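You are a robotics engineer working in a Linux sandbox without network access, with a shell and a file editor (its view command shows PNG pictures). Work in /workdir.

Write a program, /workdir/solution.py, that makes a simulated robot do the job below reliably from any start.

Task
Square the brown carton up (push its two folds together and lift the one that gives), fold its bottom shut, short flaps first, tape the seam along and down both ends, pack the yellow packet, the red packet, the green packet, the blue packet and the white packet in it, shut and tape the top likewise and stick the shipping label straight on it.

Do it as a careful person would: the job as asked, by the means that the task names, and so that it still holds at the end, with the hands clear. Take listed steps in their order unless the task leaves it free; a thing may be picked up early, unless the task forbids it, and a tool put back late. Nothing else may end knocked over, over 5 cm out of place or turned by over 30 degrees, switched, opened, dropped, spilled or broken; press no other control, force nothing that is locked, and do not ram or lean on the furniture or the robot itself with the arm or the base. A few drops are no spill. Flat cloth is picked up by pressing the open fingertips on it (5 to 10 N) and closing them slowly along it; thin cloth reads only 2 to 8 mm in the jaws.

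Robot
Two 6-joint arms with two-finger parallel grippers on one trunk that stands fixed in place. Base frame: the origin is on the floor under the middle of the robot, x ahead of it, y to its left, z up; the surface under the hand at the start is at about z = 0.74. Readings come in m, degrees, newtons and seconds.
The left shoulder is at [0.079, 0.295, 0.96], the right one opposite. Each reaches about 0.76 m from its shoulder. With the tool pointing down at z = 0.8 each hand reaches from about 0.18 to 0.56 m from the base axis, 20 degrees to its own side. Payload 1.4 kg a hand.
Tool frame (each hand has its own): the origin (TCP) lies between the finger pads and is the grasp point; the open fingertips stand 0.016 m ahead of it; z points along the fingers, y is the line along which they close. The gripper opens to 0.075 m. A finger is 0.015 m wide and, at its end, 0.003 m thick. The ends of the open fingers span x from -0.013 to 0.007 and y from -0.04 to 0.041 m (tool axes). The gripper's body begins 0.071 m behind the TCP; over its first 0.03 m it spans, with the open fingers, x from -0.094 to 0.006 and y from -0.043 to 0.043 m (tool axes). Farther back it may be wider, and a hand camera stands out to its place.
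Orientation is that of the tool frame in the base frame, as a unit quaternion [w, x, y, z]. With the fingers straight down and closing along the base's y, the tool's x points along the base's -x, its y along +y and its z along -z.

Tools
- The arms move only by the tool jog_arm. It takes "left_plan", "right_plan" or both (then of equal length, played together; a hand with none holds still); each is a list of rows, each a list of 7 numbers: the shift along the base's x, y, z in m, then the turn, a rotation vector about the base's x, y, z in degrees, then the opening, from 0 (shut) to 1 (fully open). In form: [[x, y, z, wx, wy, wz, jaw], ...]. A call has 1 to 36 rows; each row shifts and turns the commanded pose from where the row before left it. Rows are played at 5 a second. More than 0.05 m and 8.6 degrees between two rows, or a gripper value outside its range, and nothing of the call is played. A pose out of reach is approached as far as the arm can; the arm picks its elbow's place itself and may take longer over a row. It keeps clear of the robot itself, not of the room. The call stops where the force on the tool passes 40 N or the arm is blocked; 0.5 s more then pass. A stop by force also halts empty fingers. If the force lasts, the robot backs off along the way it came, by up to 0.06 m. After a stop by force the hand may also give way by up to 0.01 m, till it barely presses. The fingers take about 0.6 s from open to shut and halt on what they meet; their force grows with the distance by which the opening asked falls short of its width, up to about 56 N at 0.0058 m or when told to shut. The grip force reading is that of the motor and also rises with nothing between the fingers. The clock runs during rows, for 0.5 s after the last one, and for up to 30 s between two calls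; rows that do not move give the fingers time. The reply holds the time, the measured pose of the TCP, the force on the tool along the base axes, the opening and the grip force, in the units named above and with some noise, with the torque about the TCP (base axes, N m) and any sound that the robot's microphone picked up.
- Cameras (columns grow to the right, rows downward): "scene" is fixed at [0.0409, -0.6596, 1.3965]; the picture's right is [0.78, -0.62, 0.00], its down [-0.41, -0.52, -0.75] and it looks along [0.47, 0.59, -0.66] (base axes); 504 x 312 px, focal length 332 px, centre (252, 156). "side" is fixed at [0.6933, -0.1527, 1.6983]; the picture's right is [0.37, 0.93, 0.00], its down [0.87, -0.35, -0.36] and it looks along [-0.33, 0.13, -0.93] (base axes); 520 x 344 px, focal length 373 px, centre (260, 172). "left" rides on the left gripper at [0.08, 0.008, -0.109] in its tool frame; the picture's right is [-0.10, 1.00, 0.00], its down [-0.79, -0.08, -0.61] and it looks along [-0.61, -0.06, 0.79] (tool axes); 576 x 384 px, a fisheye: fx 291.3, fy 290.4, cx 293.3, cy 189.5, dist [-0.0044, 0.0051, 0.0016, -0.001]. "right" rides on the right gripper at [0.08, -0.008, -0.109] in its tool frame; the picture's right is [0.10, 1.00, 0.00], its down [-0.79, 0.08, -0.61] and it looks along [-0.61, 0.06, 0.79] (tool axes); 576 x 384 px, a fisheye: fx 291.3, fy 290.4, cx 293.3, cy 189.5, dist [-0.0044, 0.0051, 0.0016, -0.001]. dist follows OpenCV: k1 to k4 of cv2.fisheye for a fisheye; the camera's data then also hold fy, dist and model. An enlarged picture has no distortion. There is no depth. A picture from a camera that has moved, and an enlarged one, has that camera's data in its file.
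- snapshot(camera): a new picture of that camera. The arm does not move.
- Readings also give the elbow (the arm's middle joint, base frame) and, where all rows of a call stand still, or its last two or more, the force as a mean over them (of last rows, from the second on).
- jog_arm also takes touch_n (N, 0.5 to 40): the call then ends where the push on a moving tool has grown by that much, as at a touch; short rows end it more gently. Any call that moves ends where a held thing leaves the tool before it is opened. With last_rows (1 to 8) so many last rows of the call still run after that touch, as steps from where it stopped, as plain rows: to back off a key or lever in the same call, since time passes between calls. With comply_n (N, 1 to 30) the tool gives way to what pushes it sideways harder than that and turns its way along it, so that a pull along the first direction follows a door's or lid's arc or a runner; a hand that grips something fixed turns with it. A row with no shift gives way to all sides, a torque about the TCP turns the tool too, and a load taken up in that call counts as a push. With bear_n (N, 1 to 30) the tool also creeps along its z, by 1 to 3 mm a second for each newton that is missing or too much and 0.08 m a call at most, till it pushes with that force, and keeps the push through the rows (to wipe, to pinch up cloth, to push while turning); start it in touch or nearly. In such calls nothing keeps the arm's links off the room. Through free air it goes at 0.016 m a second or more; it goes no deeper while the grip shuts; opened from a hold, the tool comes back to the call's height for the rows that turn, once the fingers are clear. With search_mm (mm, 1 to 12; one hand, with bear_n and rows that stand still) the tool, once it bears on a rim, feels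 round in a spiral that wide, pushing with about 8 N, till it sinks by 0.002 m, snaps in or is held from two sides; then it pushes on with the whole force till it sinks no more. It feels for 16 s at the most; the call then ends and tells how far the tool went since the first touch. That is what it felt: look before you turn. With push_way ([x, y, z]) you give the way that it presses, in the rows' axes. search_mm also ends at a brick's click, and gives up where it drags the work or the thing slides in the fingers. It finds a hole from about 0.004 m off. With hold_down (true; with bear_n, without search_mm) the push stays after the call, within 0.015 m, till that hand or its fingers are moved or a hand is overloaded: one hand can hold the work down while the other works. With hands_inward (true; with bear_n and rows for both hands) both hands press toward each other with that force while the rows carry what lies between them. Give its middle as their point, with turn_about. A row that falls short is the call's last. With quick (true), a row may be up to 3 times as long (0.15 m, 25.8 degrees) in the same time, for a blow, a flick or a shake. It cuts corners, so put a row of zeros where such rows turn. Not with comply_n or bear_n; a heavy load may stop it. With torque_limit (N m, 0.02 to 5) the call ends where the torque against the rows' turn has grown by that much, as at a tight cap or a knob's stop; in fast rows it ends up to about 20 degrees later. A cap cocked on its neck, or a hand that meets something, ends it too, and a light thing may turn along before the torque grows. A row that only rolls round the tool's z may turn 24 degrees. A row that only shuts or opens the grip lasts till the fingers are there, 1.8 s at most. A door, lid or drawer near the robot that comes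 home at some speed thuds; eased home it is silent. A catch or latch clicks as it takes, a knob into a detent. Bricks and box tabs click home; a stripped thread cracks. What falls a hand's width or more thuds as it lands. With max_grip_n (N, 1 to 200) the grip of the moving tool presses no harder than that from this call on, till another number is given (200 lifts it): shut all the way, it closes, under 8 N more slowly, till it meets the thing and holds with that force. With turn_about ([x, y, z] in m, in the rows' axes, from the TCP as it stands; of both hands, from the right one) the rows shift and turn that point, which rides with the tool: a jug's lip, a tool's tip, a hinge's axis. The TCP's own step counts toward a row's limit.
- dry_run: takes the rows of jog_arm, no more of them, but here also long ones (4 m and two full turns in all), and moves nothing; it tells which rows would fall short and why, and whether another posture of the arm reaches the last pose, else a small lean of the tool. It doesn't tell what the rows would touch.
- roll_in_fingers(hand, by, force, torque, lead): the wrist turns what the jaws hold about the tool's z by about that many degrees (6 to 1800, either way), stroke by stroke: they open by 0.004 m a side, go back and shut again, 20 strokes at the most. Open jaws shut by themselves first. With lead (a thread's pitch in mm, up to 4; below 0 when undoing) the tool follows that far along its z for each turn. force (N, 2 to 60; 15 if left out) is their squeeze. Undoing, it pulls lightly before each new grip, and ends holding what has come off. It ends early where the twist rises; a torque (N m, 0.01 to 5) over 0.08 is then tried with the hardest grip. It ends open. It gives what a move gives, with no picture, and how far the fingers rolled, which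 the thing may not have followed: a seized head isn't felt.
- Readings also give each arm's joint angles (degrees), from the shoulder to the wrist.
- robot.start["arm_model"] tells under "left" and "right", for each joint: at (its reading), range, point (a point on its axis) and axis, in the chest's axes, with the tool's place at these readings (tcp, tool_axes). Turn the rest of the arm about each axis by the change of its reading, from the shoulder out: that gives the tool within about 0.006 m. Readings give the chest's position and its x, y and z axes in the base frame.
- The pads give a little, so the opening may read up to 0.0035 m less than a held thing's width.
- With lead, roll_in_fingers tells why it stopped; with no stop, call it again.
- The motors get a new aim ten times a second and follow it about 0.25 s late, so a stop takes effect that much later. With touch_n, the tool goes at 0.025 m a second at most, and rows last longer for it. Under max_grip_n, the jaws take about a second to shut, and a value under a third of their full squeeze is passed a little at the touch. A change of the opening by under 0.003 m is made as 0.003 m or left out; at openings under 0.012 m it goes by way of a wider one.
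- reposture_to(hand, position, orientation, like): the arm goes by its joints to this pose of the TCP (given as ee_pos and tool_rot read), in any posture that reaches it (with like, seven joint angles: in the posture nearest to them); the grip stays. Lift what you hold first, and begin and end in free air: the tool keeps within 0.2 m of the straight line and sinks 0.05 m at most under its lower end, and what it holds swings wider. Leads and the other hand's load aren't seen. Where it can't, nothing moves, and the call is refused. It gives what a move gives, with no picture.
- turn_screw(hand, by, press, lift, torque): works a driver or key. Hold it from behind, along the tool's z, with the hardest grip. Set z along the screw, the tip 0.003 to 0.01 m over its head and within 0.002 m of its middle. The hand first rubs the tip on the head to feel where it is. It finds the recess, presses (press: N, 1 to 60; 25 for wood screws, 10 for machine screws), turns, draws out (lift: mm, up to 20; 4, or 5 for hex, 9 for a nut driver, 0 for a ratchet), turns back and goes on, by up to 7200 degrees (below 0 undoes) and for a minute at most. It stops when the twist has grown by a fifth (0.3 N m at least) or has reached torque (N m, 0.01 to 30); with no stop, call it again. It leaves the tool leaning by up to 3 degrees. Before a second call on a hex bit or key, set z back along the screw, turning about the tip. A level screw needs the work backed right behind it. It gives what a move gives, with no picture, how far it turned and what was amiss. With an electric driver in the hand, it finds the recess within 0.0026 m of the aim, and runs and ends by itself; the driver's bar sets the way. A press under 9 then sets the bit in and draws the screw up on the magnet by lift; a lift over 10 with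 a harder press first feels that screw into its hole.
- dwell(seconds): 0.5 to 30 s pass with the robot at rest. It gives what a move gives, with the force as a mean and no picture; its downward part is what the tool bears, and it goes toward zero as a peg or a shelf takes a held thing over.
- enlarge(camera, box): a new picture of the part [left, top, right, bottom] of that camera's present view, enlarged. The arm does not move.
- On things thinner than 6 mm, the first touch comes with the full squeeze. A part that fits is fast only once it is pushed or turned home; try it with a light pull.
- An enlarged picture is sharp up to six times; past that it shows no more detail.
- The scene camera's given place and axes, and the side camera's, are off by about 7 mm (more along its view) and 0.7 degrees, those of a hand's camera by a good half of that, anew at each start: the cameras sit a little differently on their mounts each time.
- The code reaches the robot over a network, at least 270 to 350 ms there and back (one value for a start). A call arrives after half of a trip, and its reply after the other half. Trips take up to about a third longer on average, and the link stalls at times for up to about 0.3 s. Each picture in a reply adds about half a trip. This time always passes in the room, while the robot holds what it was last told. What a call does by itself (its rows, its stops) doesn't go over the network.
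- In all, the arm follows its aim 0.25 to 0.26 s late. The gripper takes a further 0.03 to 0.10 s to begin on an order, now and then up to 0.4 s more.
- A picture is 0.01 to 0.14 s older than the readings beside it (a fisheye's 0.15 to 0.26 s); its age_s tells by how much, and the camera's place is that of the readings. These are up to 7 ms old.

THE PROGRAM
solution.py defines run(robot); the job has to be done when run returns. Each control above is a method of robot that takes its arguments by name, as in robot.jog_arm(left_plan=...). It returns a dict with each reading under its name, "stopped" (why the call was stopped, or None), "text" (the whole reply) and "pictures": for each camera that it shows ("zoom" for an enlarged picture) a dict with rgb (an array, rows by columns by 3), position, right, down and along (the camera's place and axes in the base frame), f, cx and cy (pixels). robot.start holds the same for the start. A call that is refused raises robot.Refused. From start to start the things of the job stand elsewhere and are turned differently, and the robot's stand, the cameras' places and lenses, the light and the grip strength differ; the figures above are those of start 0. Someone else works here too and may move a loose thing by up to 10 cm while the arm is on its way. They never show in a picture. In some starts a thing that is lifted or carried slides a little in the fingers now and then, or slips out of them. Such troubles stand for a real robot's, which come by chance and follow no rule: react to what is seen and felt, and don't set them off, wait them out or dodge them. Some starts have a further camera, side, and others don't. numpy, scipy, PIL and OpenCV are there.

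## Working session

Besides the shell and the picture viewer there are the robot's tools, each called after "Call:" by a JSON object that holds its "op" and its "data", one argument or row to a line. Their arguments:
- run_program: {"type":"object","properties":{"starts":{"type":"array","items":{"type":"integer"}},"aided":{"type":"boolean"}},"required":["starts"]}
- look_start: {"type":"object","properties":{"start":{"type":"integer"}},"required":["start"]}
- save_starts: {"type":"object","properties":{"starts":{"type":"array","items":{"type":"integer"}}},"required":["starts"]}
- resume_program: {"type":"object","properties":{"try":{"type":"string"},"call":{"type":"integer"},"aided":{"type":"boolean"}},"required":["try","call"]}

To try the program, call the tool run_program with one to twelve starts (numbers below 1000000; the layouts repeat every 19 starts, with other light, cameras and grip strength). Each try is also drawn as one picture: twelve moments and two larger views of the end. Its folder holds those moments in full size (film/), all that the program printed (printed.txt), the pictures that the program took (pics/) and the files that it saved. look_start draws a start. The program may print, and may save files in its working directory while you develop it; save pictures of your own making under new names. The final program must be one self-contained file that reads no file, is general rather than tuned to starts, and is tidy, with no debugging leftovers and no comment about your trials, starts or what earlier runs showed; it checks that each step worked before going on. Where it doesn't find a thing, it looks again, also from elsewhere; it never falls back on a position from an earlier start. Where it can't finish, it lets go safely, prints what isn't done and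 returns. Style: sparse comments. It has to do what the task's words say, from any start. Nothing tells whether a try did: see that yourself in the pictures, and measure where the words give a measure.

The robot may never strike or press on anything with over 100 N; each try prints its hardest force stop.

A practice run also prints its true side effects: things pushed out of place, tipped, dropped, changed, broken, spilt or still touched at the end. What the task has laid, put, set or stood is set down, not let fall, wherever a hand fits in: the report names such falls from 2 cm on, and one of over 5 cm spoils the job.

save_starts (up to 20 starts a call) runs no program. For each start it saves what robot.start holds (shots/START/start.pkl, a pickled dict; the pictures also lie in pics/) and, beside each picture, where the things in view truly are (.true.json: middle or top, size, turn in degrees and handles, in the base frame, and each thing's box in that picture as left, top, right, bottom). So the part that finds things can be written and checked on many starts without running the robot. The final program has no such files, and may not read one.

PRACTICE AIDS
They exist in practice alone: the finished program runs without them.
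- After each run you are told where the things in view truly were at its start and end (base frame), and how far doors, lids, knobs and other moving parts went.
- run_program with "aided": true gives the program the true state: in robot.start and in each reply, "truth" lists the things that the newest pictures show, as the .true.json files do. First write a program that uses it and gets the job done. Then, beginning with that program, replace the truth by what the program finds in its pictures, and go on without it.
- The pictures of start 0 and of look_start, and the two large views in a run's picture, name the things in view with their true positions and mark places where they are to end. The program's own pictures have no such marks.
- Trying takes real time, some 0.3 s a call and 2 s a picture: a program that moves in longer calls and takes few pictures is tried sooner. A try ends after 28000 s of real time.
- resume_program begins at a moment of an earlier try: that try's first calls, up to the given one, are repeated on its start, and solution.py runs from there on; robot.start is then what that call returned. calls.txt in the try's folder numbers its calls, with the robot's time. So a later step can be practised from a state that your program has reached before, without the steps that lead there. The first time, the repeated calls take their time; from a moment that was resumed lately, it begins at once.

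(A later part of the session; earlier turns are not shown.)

```bash
cd /workdir; ls; ls src w; wc -l src/*.py
```

```text
last
old
pics
runs
shots
solution.py
src
start0
w
src:
__pycache__
arm.py
carton.py
eyes.py
geo.py
job.py
rig.py
room.py
shapes.py
sight.py
things.py

w:
__pycache__
a.png
b.png
ba.py
c.png
cal107.pkl
cal20.pkl
cal22.pkl
cal23.pkl
cal26.pkl
cal34.pkl
cal37.pkl
cal5.pkl
col.py
dev0.py
dog.py
dv.py
em.py
fake.py
fake0.py
free.pkl
free2.pkl
guns.json
gv.py
gv2.py
hz.py
lay.py
ld.py
lib.pkl
mont.py
plot.py
sim.py
t1.py
t10.py
t11.py
t12.py
t13.py
t14.py
t15.py
t16.py
t17.py
t18.py
t18b.py
t2.py
t20.py
t21.py
t22.py
t23.py
t24.py
t25.py
t26.py
t27.py
t28.py
t29.py
t3.py
t30.py
t31.py
t32.py
t33.py
t34.py
t35.py
t36.py
t37.py
t38.py
t39.py
t4.py
t40.py
t41.py
t42.py
t43.py
t44.py
t45.py
t46.py
t5.py
t6.py
t7.py
t8.py
t9.py
tr.py
  163 src/arm.py
  312 src/carton.py
  214 src/eyes.py
  162 src/geo.py
   96 src/job.py
  240 src/rig.py
  190 src/room.py
  111 src/shapes.py
  148 src/sight.py
  341 src/things.py
 1977 total
```

```bash
cd /workdir; cat src/geo.py src/arm.py src/rig.py
```

```text
"""Squares up a flat carton, tapes its bottom, packs five packets, tapes its top and labels it."""
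import itertools
import math
import re
from dataclasses import dataclass, replace

import cv2
import numpy as np
from scipy.optimize import minimize
from scipy.sparse.csgraph import dijkstra
from scipy.spatial.transform import Rotation

X, Y, Z = np.eye(3)
HANDS = ('left', 'right')
SIDE = {'left': -1, 'right': 1}
OTHER = {'left': 'right', 'right': 'left'}
TABLE = 0.74


class Trouble(Exception):
    """A step did not go as it should."""


def require(condition, otherwise):
    if not condition:
        raise Trouble(otherwise)


# ---------------------------------------------------------------- geometry

def vec(*a):
    return np.array(a, float)


def sin(deg):
    return math.sin(math.radians(deg))


def cos(deg):
    return math.cos(math.radians(deg))


def tan(deg):
    return math.tan(math.radians(deg))


def norm(v):
    return np.linalg.norm(v, axis=-1)


def dot(a, b):
    return np.sum(a * b, -1)


def unit(v):
    return v / (norm(v)[..., None] + 1e-12)


def rotv(v):
    return cv2.Rodrigues(np.asarray(v, float))[0]


def rot(axis, deg):
    return rotv(unit(axis) * math.radians(deg))


def logr(R):
    return Rotation.from_matrix(R).as_rotvec()


def angle(A, B):
    return math.degrees(math.acos(np.clip((np.sum(A[:3, :3] * B[:3, :3]) - 1) / 2, -1, 1)))


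def pose(p=(0, 0, 0), R=np.eye(3)):
    T = np.zeros(R.shape[:-2] + (4, 4))
    T[..., :3, :3], T[..., :3, 3], T[..., 3, 3] = R, p, 1
    return T


def placed(x, y, z, yaw):
    """Upright pose; the arguments may be arrays."""
    x, y, z, a = np.broadcast_arrays(x, y, z, np.radians(yaw))
    T = np.zeros(x.shape + (4, 4))
    T[..., 0, 0] = T[..., 1, 1] = np.cos(a)
    T[..., 1, 0], T[..., 0, 1] = np.sin(a), -np.sin(a)
    T[..., 2, 2] = T[..., 3, 3] = 1
    T[..., :3, 3] = np.stack([x, y, z], -1)
    return T


def inv(T):
    R = T[:3, :3].T
    return pose(-R @ T[:3, 3], R)


def apply(T, P):
    P = np.asarray(P, float)
    if P.ndim == 1:
        return T[..., :3, :3] @ P + T[..., :3, 3]
    return P @ np.swapaxes(T[..., :3, :3], -1, -2) + T[..., None, :3, 3]


def about(point, axis, deg):
    R = rot(axis, deg)
    return pose(point - R @ point, R)


def shifted(T, d):
    T = np.array(T)
    T[..., :3, 3] += d
    return T


def backed(T, d):
    """T drawn back along its fingers."""
    return shifted(T, -d * T[..., :3, 2])


def tool(z, x):
    """Orientation with the fingers along z and the camera side as near to x as can be."""
    z = unit(z)
    x = unit(x - dot(x, z)[..., None] * z)
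    return np.stack([x, np.cross(z, x), z], -1)


def tip(p, R):
    """Tool pose that has the fingers' ends at p."""
    return pose(p - R[:, 2] * 0.016, R)


def blend(A, B, s):
    w = logr(B[:3, :3] @ A[:3, :3].T)
    return pose(A[:3, 3] + s * (B[:3, 3] - A[:3, 3]), rotv(s * w) @ A[:3, :3])


def wrap(a, period=360.0):
    return (a + period / 2) % period - period / 2


def heading(v):
    return math.degrees(math.atan2(v[1], v[0]))


def level(deg):
    return vec(cos(deg), sin(deg), 0)


def grid(*axes):
    return np.stack(np.meshgrid(*axes, indexing='ij'), -1).reshape(-1, len(axes)).astype(float)


class Box:
    def __init__(self, T, size):
        self.T, self.half = T, np.asarray(size, float) / 2

    def distance(self, P):
        d = np.abs((P - self.T[:3, 3]) @ self.T[:3, :3]) - self.half
        return norm(np.maximum(d, 0)) + np.minimum(d.max(-1), 0)

    def corners(self):
        return apply(self.T, grid(*[(-h, h) for h in self.half]))
from geo import *

# ---------------------------------------------------------------- kinematics

UPPER, FORE, RISE, WRIST = 0.264, 0.245, 0.06, 0.074
TCP_FROM_WRIST = vec(0.044, 0, 0.1664)
STIFFNESS = vec(1.8, 4, 4, 0.33, 0.19, 0.2)
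SAG = vec(0, 0.9, 0, 1.8, 4, 0)
PLAY = vec(0, 0, 0, 0.18, 0, 0)
STROKE = 0.075
FINGERTIP = vec(0, 0, 0.016)
DOWN = tool(-Z, -X)

HULL_BALLS = np.array([
    [0, 0, 0.008, 0.008], [-0.008, 0, -0.01, 0.016], [-0.02, 0, -0.035, 0.03],
    [-0.02, 0.025, -0.07, 0.03], [-0.02, -0.025, -0.07, 0.03], [-0.07, 0.025, -0.07, 0.028],
    [-0.07, -0.025, -0.07, 0.028], [-0.044, 0, -0.11, 0.033], [-0.044, 0, -0.145, 0.036],
    [0.02, 0, -0.12, 0.01], [0.05, 0, -0.12, 0.01], [0.085, 0, -0.12, 0.017]])
FINGER_BALLS = np.array([[x, r, z, r] for z, r, xs in (
    (0.013, 0.0025, (0.004, -0.005)), (0.002, 0.0035, (0.003, -0.015)), (-0.011, 0.0045, (0.002, -0.012, -0.027)),
    (-0.026, 0.007, (-0.001, -0.02, -0.039)), (-0.043, 0.0095, (-0.003, -0.03, -0.057)),
    (-0.061, 0.011, (-0.005, -0.032, -0.058, -0.083))) for x in xs])
PLATE_BALLS = np.array([[x, y, -0.08, 0.012] for x in (-0.005, -0.044, -0.083) for y in (-0.032, 0, 0.032)])
LEANS = np.array([np.eye(3)] + [rot(axis, a) for a in (2, 4, 6, 9, 12, 15, 19, 24, 30, 37, 45, 55)
                                for axis in grid(*[(-1, 0, 1)] * 3) if axis.any()])


def hand_balls(opening):
    finger = FINGER_BALLS + (0, opening / 2, 0, 0)
    return np.vstack([finger, finger * (1, -1, 1, 1), PLATE_BALLS, HULL_BALLS[7:]])


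def carried(T, balls):
    p = apply(T, balls[:, :3])
    return np.concatenate([p, np.broadcast_to(balls[:, 3:], p.shape[:-1] + (1,))], -1)


def gap(A, B):
    d = norm(A[..., :, None, :3] - B[..., None, :, :3])
    return (d - A[..., :, None, 3] - B[..., None, :, 3]).min((-1, -2))


def box_gap(balls, boxes):
    out = np.ones(balls.shape[:-2])
    for box in boxes:
        out = np.minimum(out, (box.distance(balls[..., :3]) - balls[..., 3]).min(-1))
    return out


def trunk_gap(B):
    """Clearance from the room that the robot keeps free round its pole and shelf."""
    pole = np.hypot(B[..., 0], B[..., 1]) - 0.025
    dx, dz = B[..., 0] - 0.165, B[..., 2] - 0.865
    shelf = np.hypot(np.maximum(dx, 0), np.maximum(dz, 0)) + np.minimum(np.maximum(dx, dz), 0)
    return (np.minimum(pole, shelf) - B[..., 3]).min(-1)


class Arm:
    """One arm; poses and joint sets may be stacked."""
    USED = [0, 1, 3, 4, 5, 6]

    def __init__(self, side, model, chest):
        self.s = SIDE[side]
        self.lo, self.hi = np.array(model['range'])[self.USED].T
        self.base = np.array(model['point'][0]) * (1, 1, 0) + chest
        self.offset, self.shift = np.zeros(6), np.zeros(3)
        self.zeroed = self.ik(pose((0.33, -0.2 * self.s, 0.9), DOWN))[0]

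    def frames(self, q):
        """Tool pose, a point on each joint and each joint's axis."""
        a = np.radians(np.asarray(q, float))[..., None]
        s, turn = self.s, self.s * a[..., 0, :]
        out, side = X * np.cos(turn) + Y * np.sin(turn), Y * np.cos(turn) - X * np.sin(turn)

        def ahead(pitch):
            return out * np.cos(pitch) - Z * np.sin(pitch)

        p1 = a[..., 1, :] - np.pi / 2
        p2 = p1 + a[..., 2, :]
        p3 = p2 + a[..., 3, :]
        shoulder = self.base + 0.02 * out
        elbow = shoulder + UPPER * ahead(p1)
        knuckle = elbow + FORE * ahead(p2) + RISE * ahead(p2 - np.pi / 2)
        wrist = knuckle + WRIST * ahead(p3)
        x0 = ahead(p3 + np.pi / 2)
        z = ahead(p3) * np.sin(a[..., 4, :]) + s * side * np.cos(a[..., 4, :])
        x = x0 * np.cos(a[..., 5, :]) + s * np.cross(z, x0) * np.sin(a[..., 5, :])
        T = np.zeros(out.shape[:-1] + (4, 4))
        T[..., :3, :3] = np.stack([x, np.cross(z, x), z], -1)
        T[..., :3, 3] = wrist + T[..., :3, :3] @ TCP_FROM_WRIST
        T[..., 3, 3] = 1
        pts = np.stack([self.base + 0 * out, shoulder, elbow, knuckle, wrist, wrist], -2)
        return T, pts, np.stack([s * Z + 0 * out, side, side, side, s * x0, s * z], -2)

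    def fk(self, q):
        return self.frames(q)[0]

    def ik(self, T):
        """Joint angles for T, and the degrees left to the nearest limit (below 0: out of reach)."""
        T = np.asarray(T)
        x, z = T[..., :3, 0], T[..., :3, 2]
        w = T[..., :3, 3] - T[..., :3, :3] @ TCP_FROM_WRIST - self.base
        turn = np.arctan2(w[..., 1], w[..., 0])
        out = X * np.cos(turn)[..., None] + Y * np.sin(turn)[..., None]
        pitch = np.arctan2(-z[..., 2], dot(z, out))
        x0 = -out * np.sin(pitch)[..., None] - Z * np.cos(pitch)[..., None]
        r = dot(w, out) - 0.02 - WRIST * np.cos(pitch)
        h = w[..., 2] + WRIST * np.sin(pitch)
        fore, kink = math.hypot(FORE, RISE), math.atan2(RISE, FORE)
        c = (r * r + h * h - UPPER ** 2 - fore ** 2) / (2 * UPPER * fore)
        bend = np.arccos(np.clip(c, -1, 1))
        j2 = np.arctan2(r, h) - np.arctan2(fore * np.sin(bend), UPPER + fore * np.cos(bend))
        j3 = bend + kink
        q = np.degrees(np.stack([
            self.s * turn, j2, j3, wrap(pitch - j2 - j3 + np.pi / 2, 2 * np.pi),
            np.arccos(np.clip(self.s * dot(z, np.cross(Z, out)), -1, 1)),
            self.s * np.arctan2(dot(np.cross(x0, x), z), dot(x0, x))], -1))
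        return q, np.minimum(self.margin(q), (0.98 - c) * 150)

    def margin(self, q):
        return np.minimum(q - self.offset - self.lo, self.hi + self.offset - q).min(-1)

    def nearest(self, T, point=FINGERTIP, keep=5):
        """T, leaned about a point of the tool as little as it takes to be in reach."""
        C = np.tile(T, (len(LEANS), 1, 1))
        C[:, :3, :3] = T[:3, :3] @ LEANS
        C[:, :3, 3] = apply(T, point) - C[:, :3, :3] @ point
        margin = self.ik(C)[1]
        first = np.argmax(margin >= min(keep, margin.max()))
        ring = slice(0, 1) if first == 0 else slice(first, first + 26 - (first - 1) % 26)
        return C[ring][margin[ring].argmax()]

    def give(self, q, point, force):
        """How far (degrees) the command has to lead q to exert this force at this point."""
        _, pts, axes = self.frames(q)
        lever = np.asarray(point)[..., None, :] - pts
        return dot(np.cross(axes, lever), np.asarray(force)[..., None, :]) / STIFFNESS

    def error(self, q):
        """How far (degrees) the joints stand from what their motors read: zero offset, sag and play."""
        lever = self.give(q, apply(self.fk(q), vec(-0.04, 0, -0.1)), -Z) * STIFFNESS
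        return self.offset + SAG * lever + PLAY * np.tanh(lever / 0.005)

    def cancelling(self, offset):
        """The shift of the base that makes up for these offsets in the middle of the work space."""
        return (self.fk(self.zeroed) - self.fk(self.zeroed + offset))[:3, 3]

    def true(self, read):
        return read + self.error(read)

    def motor(self, q, lead=0):
        return np.clip(q - self.error(q) + lead, self.lo + 0.7, self.hi - 0.7)

    def balls(self, q, hand=HULL_BALLS):
        """Spheres (x, y, z, radius) that cover the arm; the hand's come last."""
        T, p, axes = self.frames(q)
        housing = p[..., 4, :] - 0.04 * self.s * axes[..., 4, :]
        parts = []
        for a, b, radius, n in ((p[..., 1, :], p[..., 2, :], 0.042, 6), (p[..., 2, :], p[..., 3, :], 0.04, 7),
                                (housing, p[..., 4, :], 0.037, 2)):
            line = a[..., None, :] + np.linspace(0, 1, n)[:, None] * (b - a)[..., None, :]
            parts.append(np.concatenate([line, np.full(line.shape[:-1] + (1,), radius)], -1))
        return np.concatenate(parts + [carried(T, hand)], -2)
from arm import *

# ---------------------------------------------------------------- motion

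NO_BALLS = np.zeros((0, 4))
PARK = {h: pose((0.27, -0.47 * SIDE[h], 1.0), DOWN) for h in HANDS}


class Press:
    """A tool pose at which a point (the fingertip if none is given) is to exert a force."""

    def __init__(self, T, force, point=None):
        self.T, self.force = T, force
        self.point = apply(T, FINGERTIP) if point is None else point


class Load:
    """What a hand carries, in its tool frame."""

    def __init__(self, balls=NO_BALLS, weight=0.0, middle=np.zeros(3)):
        self.balls, self.weight, self.middle = balls, weight, middle


class Rig:
    """Both arms. Poses given and returned are true ones; the joints' offsets are allowed for here."""

    def __init__(self, robot):
        self.robot, self.reply = robot, robot.start
        self.arm = {h: Arm(h, self.reply['arm_model'][h], vec(*self.reply['chest position'])) for h in HANDS}
        self.sent = {h: self.read(h) for h in HANDS}
        self.unsure = {h: False for h in HANDS}
        self.jaw = {h: min(self.opening(h), STROKE) for h in HANDS}
        self.load = {h: Load() for h in HANDS}
        self.things = {}
        self.heard = []

    def call(self, name, **args):
        try:
            reply = getattr(self.robot, name)(**args)
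        except self.robot.Refused as refusal:
            raise Trouble(f'{name} was refused: {refusal}') from None
        if 'left_ee_pos' in reply:
            self.reply = reply
        self.heard += re.findall(r'heard: (.*)', reply.get('text') or '')
        return reply

    def read(self, h):
        w, x, y, z = self.reply[h + '_tool_rot']
        return pose(self.reply[h + '_ee_pos'] + self.arm[h].shift, Rotation.from_quat([x, y, z, w]).as_matrix())

    def correct(self, h, offset, shift):
        arm = self.arm[h]
        self.sent[h] = shifted(self.sent[h], shift - arm.shift)
        arm.base, arm.offset, arm.shift = arm.base + shift - arm.shift, offset, shift

    def joints(self, h):
        return self.arm[h].true(self.arm[h].ik(self.read(h))[0])

    def aimed(self, h):
        return self.arm[h].true(self.arm[h].ik(self.sent[h])[0])

    def tool(self, h):
        return self.arm[h].fk(self.joints(h))

    def opening(self, h):
        return self.reply[h + '_opening']

    def force(self, h):
        return vec(*self.reply[h + '_ft_force'])

    def lead(self, h, q):
        arm, load = self.arm[h], self.load[h]
        return arm.give(q, apply(arm.fk(q), load.middle), Z * load.weight) if load.weight else 0

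    def command(self, h, goal):
        arm = self.arm[h]
        T = goal.T if isinstance(goal, Press) else goal
        q, margin = arm.ik(T)
        if margin < 1:
            near = arm.nearest(T, keep=1.5)
            q, margin = arm.ik(near)
            if margin < 0 or angle(T, near) > 20:
                raise Trouble(f'the {h} hand cannot reach {T[:3, 3].round(3)}')
        lead = self.lead(h, q) + (arm.give(q, goal.point, goal.force) if isinstance(goal, Press) else 0)
        return arm.fk(arm.motor(q, lead))

    def play(self, paths, jaw=None, step=0.03, turn=7.0, hold=0, **options):
        """Plays commanded poses, the same number for each hand; True if it ended at a touch."""
        self.jaw.update({h: w for h, w in (jaw or {}).items() if w is not None})
        track = {h: [self.sent[h]] for h in paths}
        for ends in zip(*paths.values()):
            legs = [(h, track[h][-1], end) for h, end in zip(paths, ends)]
            n = max(max(norm((b - a)[:3, 3]) / step, angle(a, b) / turn, 1) for _, a, b in legs)
            n = math.ceil(n - 1e-6)
            for h, a, b in legs:
                track[h] += [blend(a, b, (k + 1) / n) for k in range(n)]
        for h in track:
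            track[h] += track[h][-1:] * hold
        for first in range(0, len(next(iter(track.values()))) - 1, 36):
            plans = {}
            for h, poses in track.items():
                part = poses[first:first + 37]
                plans[h + '_plan'] = [[*map(float, (b - a)[:3, 3]), *map(float, np.degrees(logr(b[:3, :3] @ a[:3, :3].T))),
                                       float(min(1.0, self.jaw[h] / STROKE))] for a, b in zip(part, part[1:])]
                self.sent[h] = part[-1]
            reply = self.call('jog_arm', **plans, **options)
            short = re.search(r'.*out of reach.*', reply['text'])
            if reply['stopped'] or short:
                for h in track:
                    self.sent[h], self.unsure[h] = self.read(h), True
                if 'touch_n' in options and not short and 'limit' not in reply['stopped']:
                    return True
                raise Trouble(reply['stopped'] or short.group())
        return False

    def move(self, h, goals, jaw=None, **options):
        goals = goals if isinstance(goals, list) else [goals]
        return self.play({h: [self.command(h, g) for g in goals]}, {h: jaw}, **options)

    def move_both(self, pairs, **options):
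        return self.play({h: [self.command(h, pair[k]) for pair in pairs] for k, h in enumerate(HANDS)}, **options)

    def grip(self, h, jaw, force=None, hold=3):
        options = {} if force is None else {'max_grip_n': force}
        self.play({h: [self.sent[h]]}, {h: jaw}, hold=hold, **options)
        return self.opening(h)

    def settle(self, h, T, within=0.002):
        """Takes out what the soft joints trail; for free air."""
        now = self.tool(h)
        if norm((T - now)[:3, 3]) > within:
            self.play({h: [pose(self.sent[h][:3, 3] + 0.8 * (T - now)[:3, 3], self.sent[h][:3, :3])]})

    def boxes(self, ignore=()):
        return [box for name, boxes in self.things.items() if name not in ignore for box in boxes]

    def clearance(self, h, q, jaw=None, ignore=(), other=True, load=None, floor=TABLE):
        """Clearance of the arm at joints q from the table, the things, the trunk and the other arm."""
        arm, load = self.arm[h], self.load[h].balls if load is None else load
        hull = arm.balls(q)
        fine = arm.balls(q, np.vstack([hand_balls(self.jaw[h] if jaw is None else jaw), load]))[..., 4:, :]
        room = np.minimum(box_gap(fine, self.boxes(ignore)), (fine[..., 2] - fine[..., 3]).min(-1) - floor)
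        room = np.minimum(room, trunk_gap(np.concatenate([hull[..., 4:, :], fine[..., 11:, :]], -2)))
        if other:
            o = OTHER[h]
            theirs = self.arm[o].balls(self.aimed(o), np.vstack([HULL_BALLS, self.load[o].balls]))
            room = np.minimum(room, gap(arm.balls(q, np.vstack([HULL_BALLS, load])), theirs) - 0.02)
        return room

    def ease(self, h, poses, jaw=STROKE, ignore=(), load=NO_BALLS, floor=TABLE - 0.03):
        """The least margin along a path, or along each of several: degrees at the joints, millimetres from things."""
        q, margin = self.arm[h].ik(np.array([g.T if isinstance(g, Press) else g for g in poses]))
        ease = margin.min(-1, keepdims=True)
        within = ease[..., 0] > 0
        room = self.clearance(h, q[within], jaw, ignore, False, load, floor)
        ease[within] = np.minimum(ease[within], 1000 * room.min(-1, keepdims=True))
        return ease[..., 0]

    def route(self, h, a, b, margin, **what):
        """A list of postures from a to b with free straight joint moves between them, or None."""
        arm, ends = self.arm[h], np.array([a, b])
        at_ends = self.clearance(h, ends, **what)

        def free(p, q):
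            path = np.linspace(p, q, int(np.abs(q - p).max() / 2.5) + 2)
            allowed = (at_ends - 0.002 + 0.0006 * np.abs(path[:, None] - ends).max(-1)).min(-1)
            return (self.clearance(h, path, **what) >= np.minimum(allowed, margin)).all()

        if free(a, b):
            return [a, b]
        rng = np.random.default_rng(0)
        away = [arm.nearest(shifted(backed(T, back), Z * up)) for T in arm.fk(ends)
                for back, up in ((0.04, 0), (0.1, 0), (0, 0.04), (0, 0.09), (0, 0.15), (0, 0.22), (0.05, 0.1))]
        away, reach = arm.ik(np.array(away))
        wild = a + rng.uniform(0, 1, (400, 1)) * (b - a) + rng.normal(0, 1, (400, 6)) * (20, 25, 25, 30, 25, 25)
        wild = wild[(arm.margin(wild) > 6) & (wild[:, 2] > 35) & (np.abs(wild[:, 4] - 90) < 70)]
        wild = wild[(np.abs(arm.ik(arm.fk(wild))[0] - wild).max(-1) < 1) & (arm.fk(wild)[:, 2, 2] < 0)]
        nodes = np.vstack([ends, away[reach > 2], wild[self.clearance(h, wild, **what) > margin + 0.01][:70]])
        cost = norm((nodes[:, None] - nodes) * (1.5, 1.5, 1, 0.7, 0.7, 0.4)) + 8
        known = set()
        for _ in range(400):
            before = dijkstra(cost, directed=False, indices=1, return_predecessors=True)[1]
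            if before[0] < 0:
                break
            chain = [0]
            while chain[-1] != 1:
                chain.append(before[chain[-1]])
            for i, j in zip(chain, chain[1:]):
                if (i, j) not in known and not free(nodes[i], nodes[j]):
                    cost[i, j] = cost[j, i] = 0
                    break
                known.add((i, j))
            else:
                return list(nodes[chain])
        return None

    def travel(self, h, goal, jaw=None, ignore=(), step=0.045, hold=0):
        """Goes round everything to a pose or a posture."""
        arm = self.arm[h]
        if goal.shape == (4, 4):
            goal, margin = arm.ik(arm.nearest(goal, keep=2))
            if margin < 0:
                raise Trouble(f'the {h} hand cannot get there')
        what = dict(jaw=max(self.opening(h), jaw or 0), ignore=ignore)
        for margin in (0.025, 0.01, 0.002):
            route = self.route(h, self.joints(h), goal, margin, **what)
            if route:
                break
        else:
            raise Trouble(f'no free way for the {h} hand')
        poses = []
        for p, q in zip(route, route[1:]):
            line = np.linspace(p, q, 60)
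            line = arm.fk(arm.motor(line, self.lead(h, line)))
            last = line[0]
            for T, after in zip(line[1:], line[2:]):
                if norm((after - last)[:3, 3]) > step or angle(after, last) > 8:
                    poses.append(T)
                    last = T
            poses.append(line[-1])
        self.play({h: poses}, {h: jaw}, step=0.049, turn=8.5, hold=hold)
        if self.unsure[h]:
            x, y, z, w = map(float, Rotation.from_matrix(self.sent[h][:3, :3]).as_quat())
            self.call('reposture_to', hand=h, position=[*map(float, self.sent[h][:3, 3] - arm.shift)],
                      orientation=[w, x, y, z], like=[*map(float, self.reply[h + '_joint angles'])])
            self.unsure[h] = False

    def travel_both(self, pair, jaws=(None, None), ignore=()):
        goals, jaws = dict(zip(HANDS, pair)), dict(zip(HANDS, jaws))
        postures = {h: self.arm[h].ik(goals[h])[0] for h in HANDS}
        apart = {h: gap(self.arm[h].balls(postures[h]), self.arm[OTHER[h]].balls(self.aimed(OTHER[h]))) for h in HANDS}
        first = max(HANDS, key=apart.get)
        if apart[first] < 0.04:
            self.park(OTHER[first])
        for h in (first, OTHER[first]):
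            self.travel(h, goals[h], jaws[h], ignore)

    def park(self, h, jaw=None):
        if norm((self.tool(h) - PARK[h])[:3, 3]) > 0.03:
            self.travel(h, PARK[h], jaw)
```

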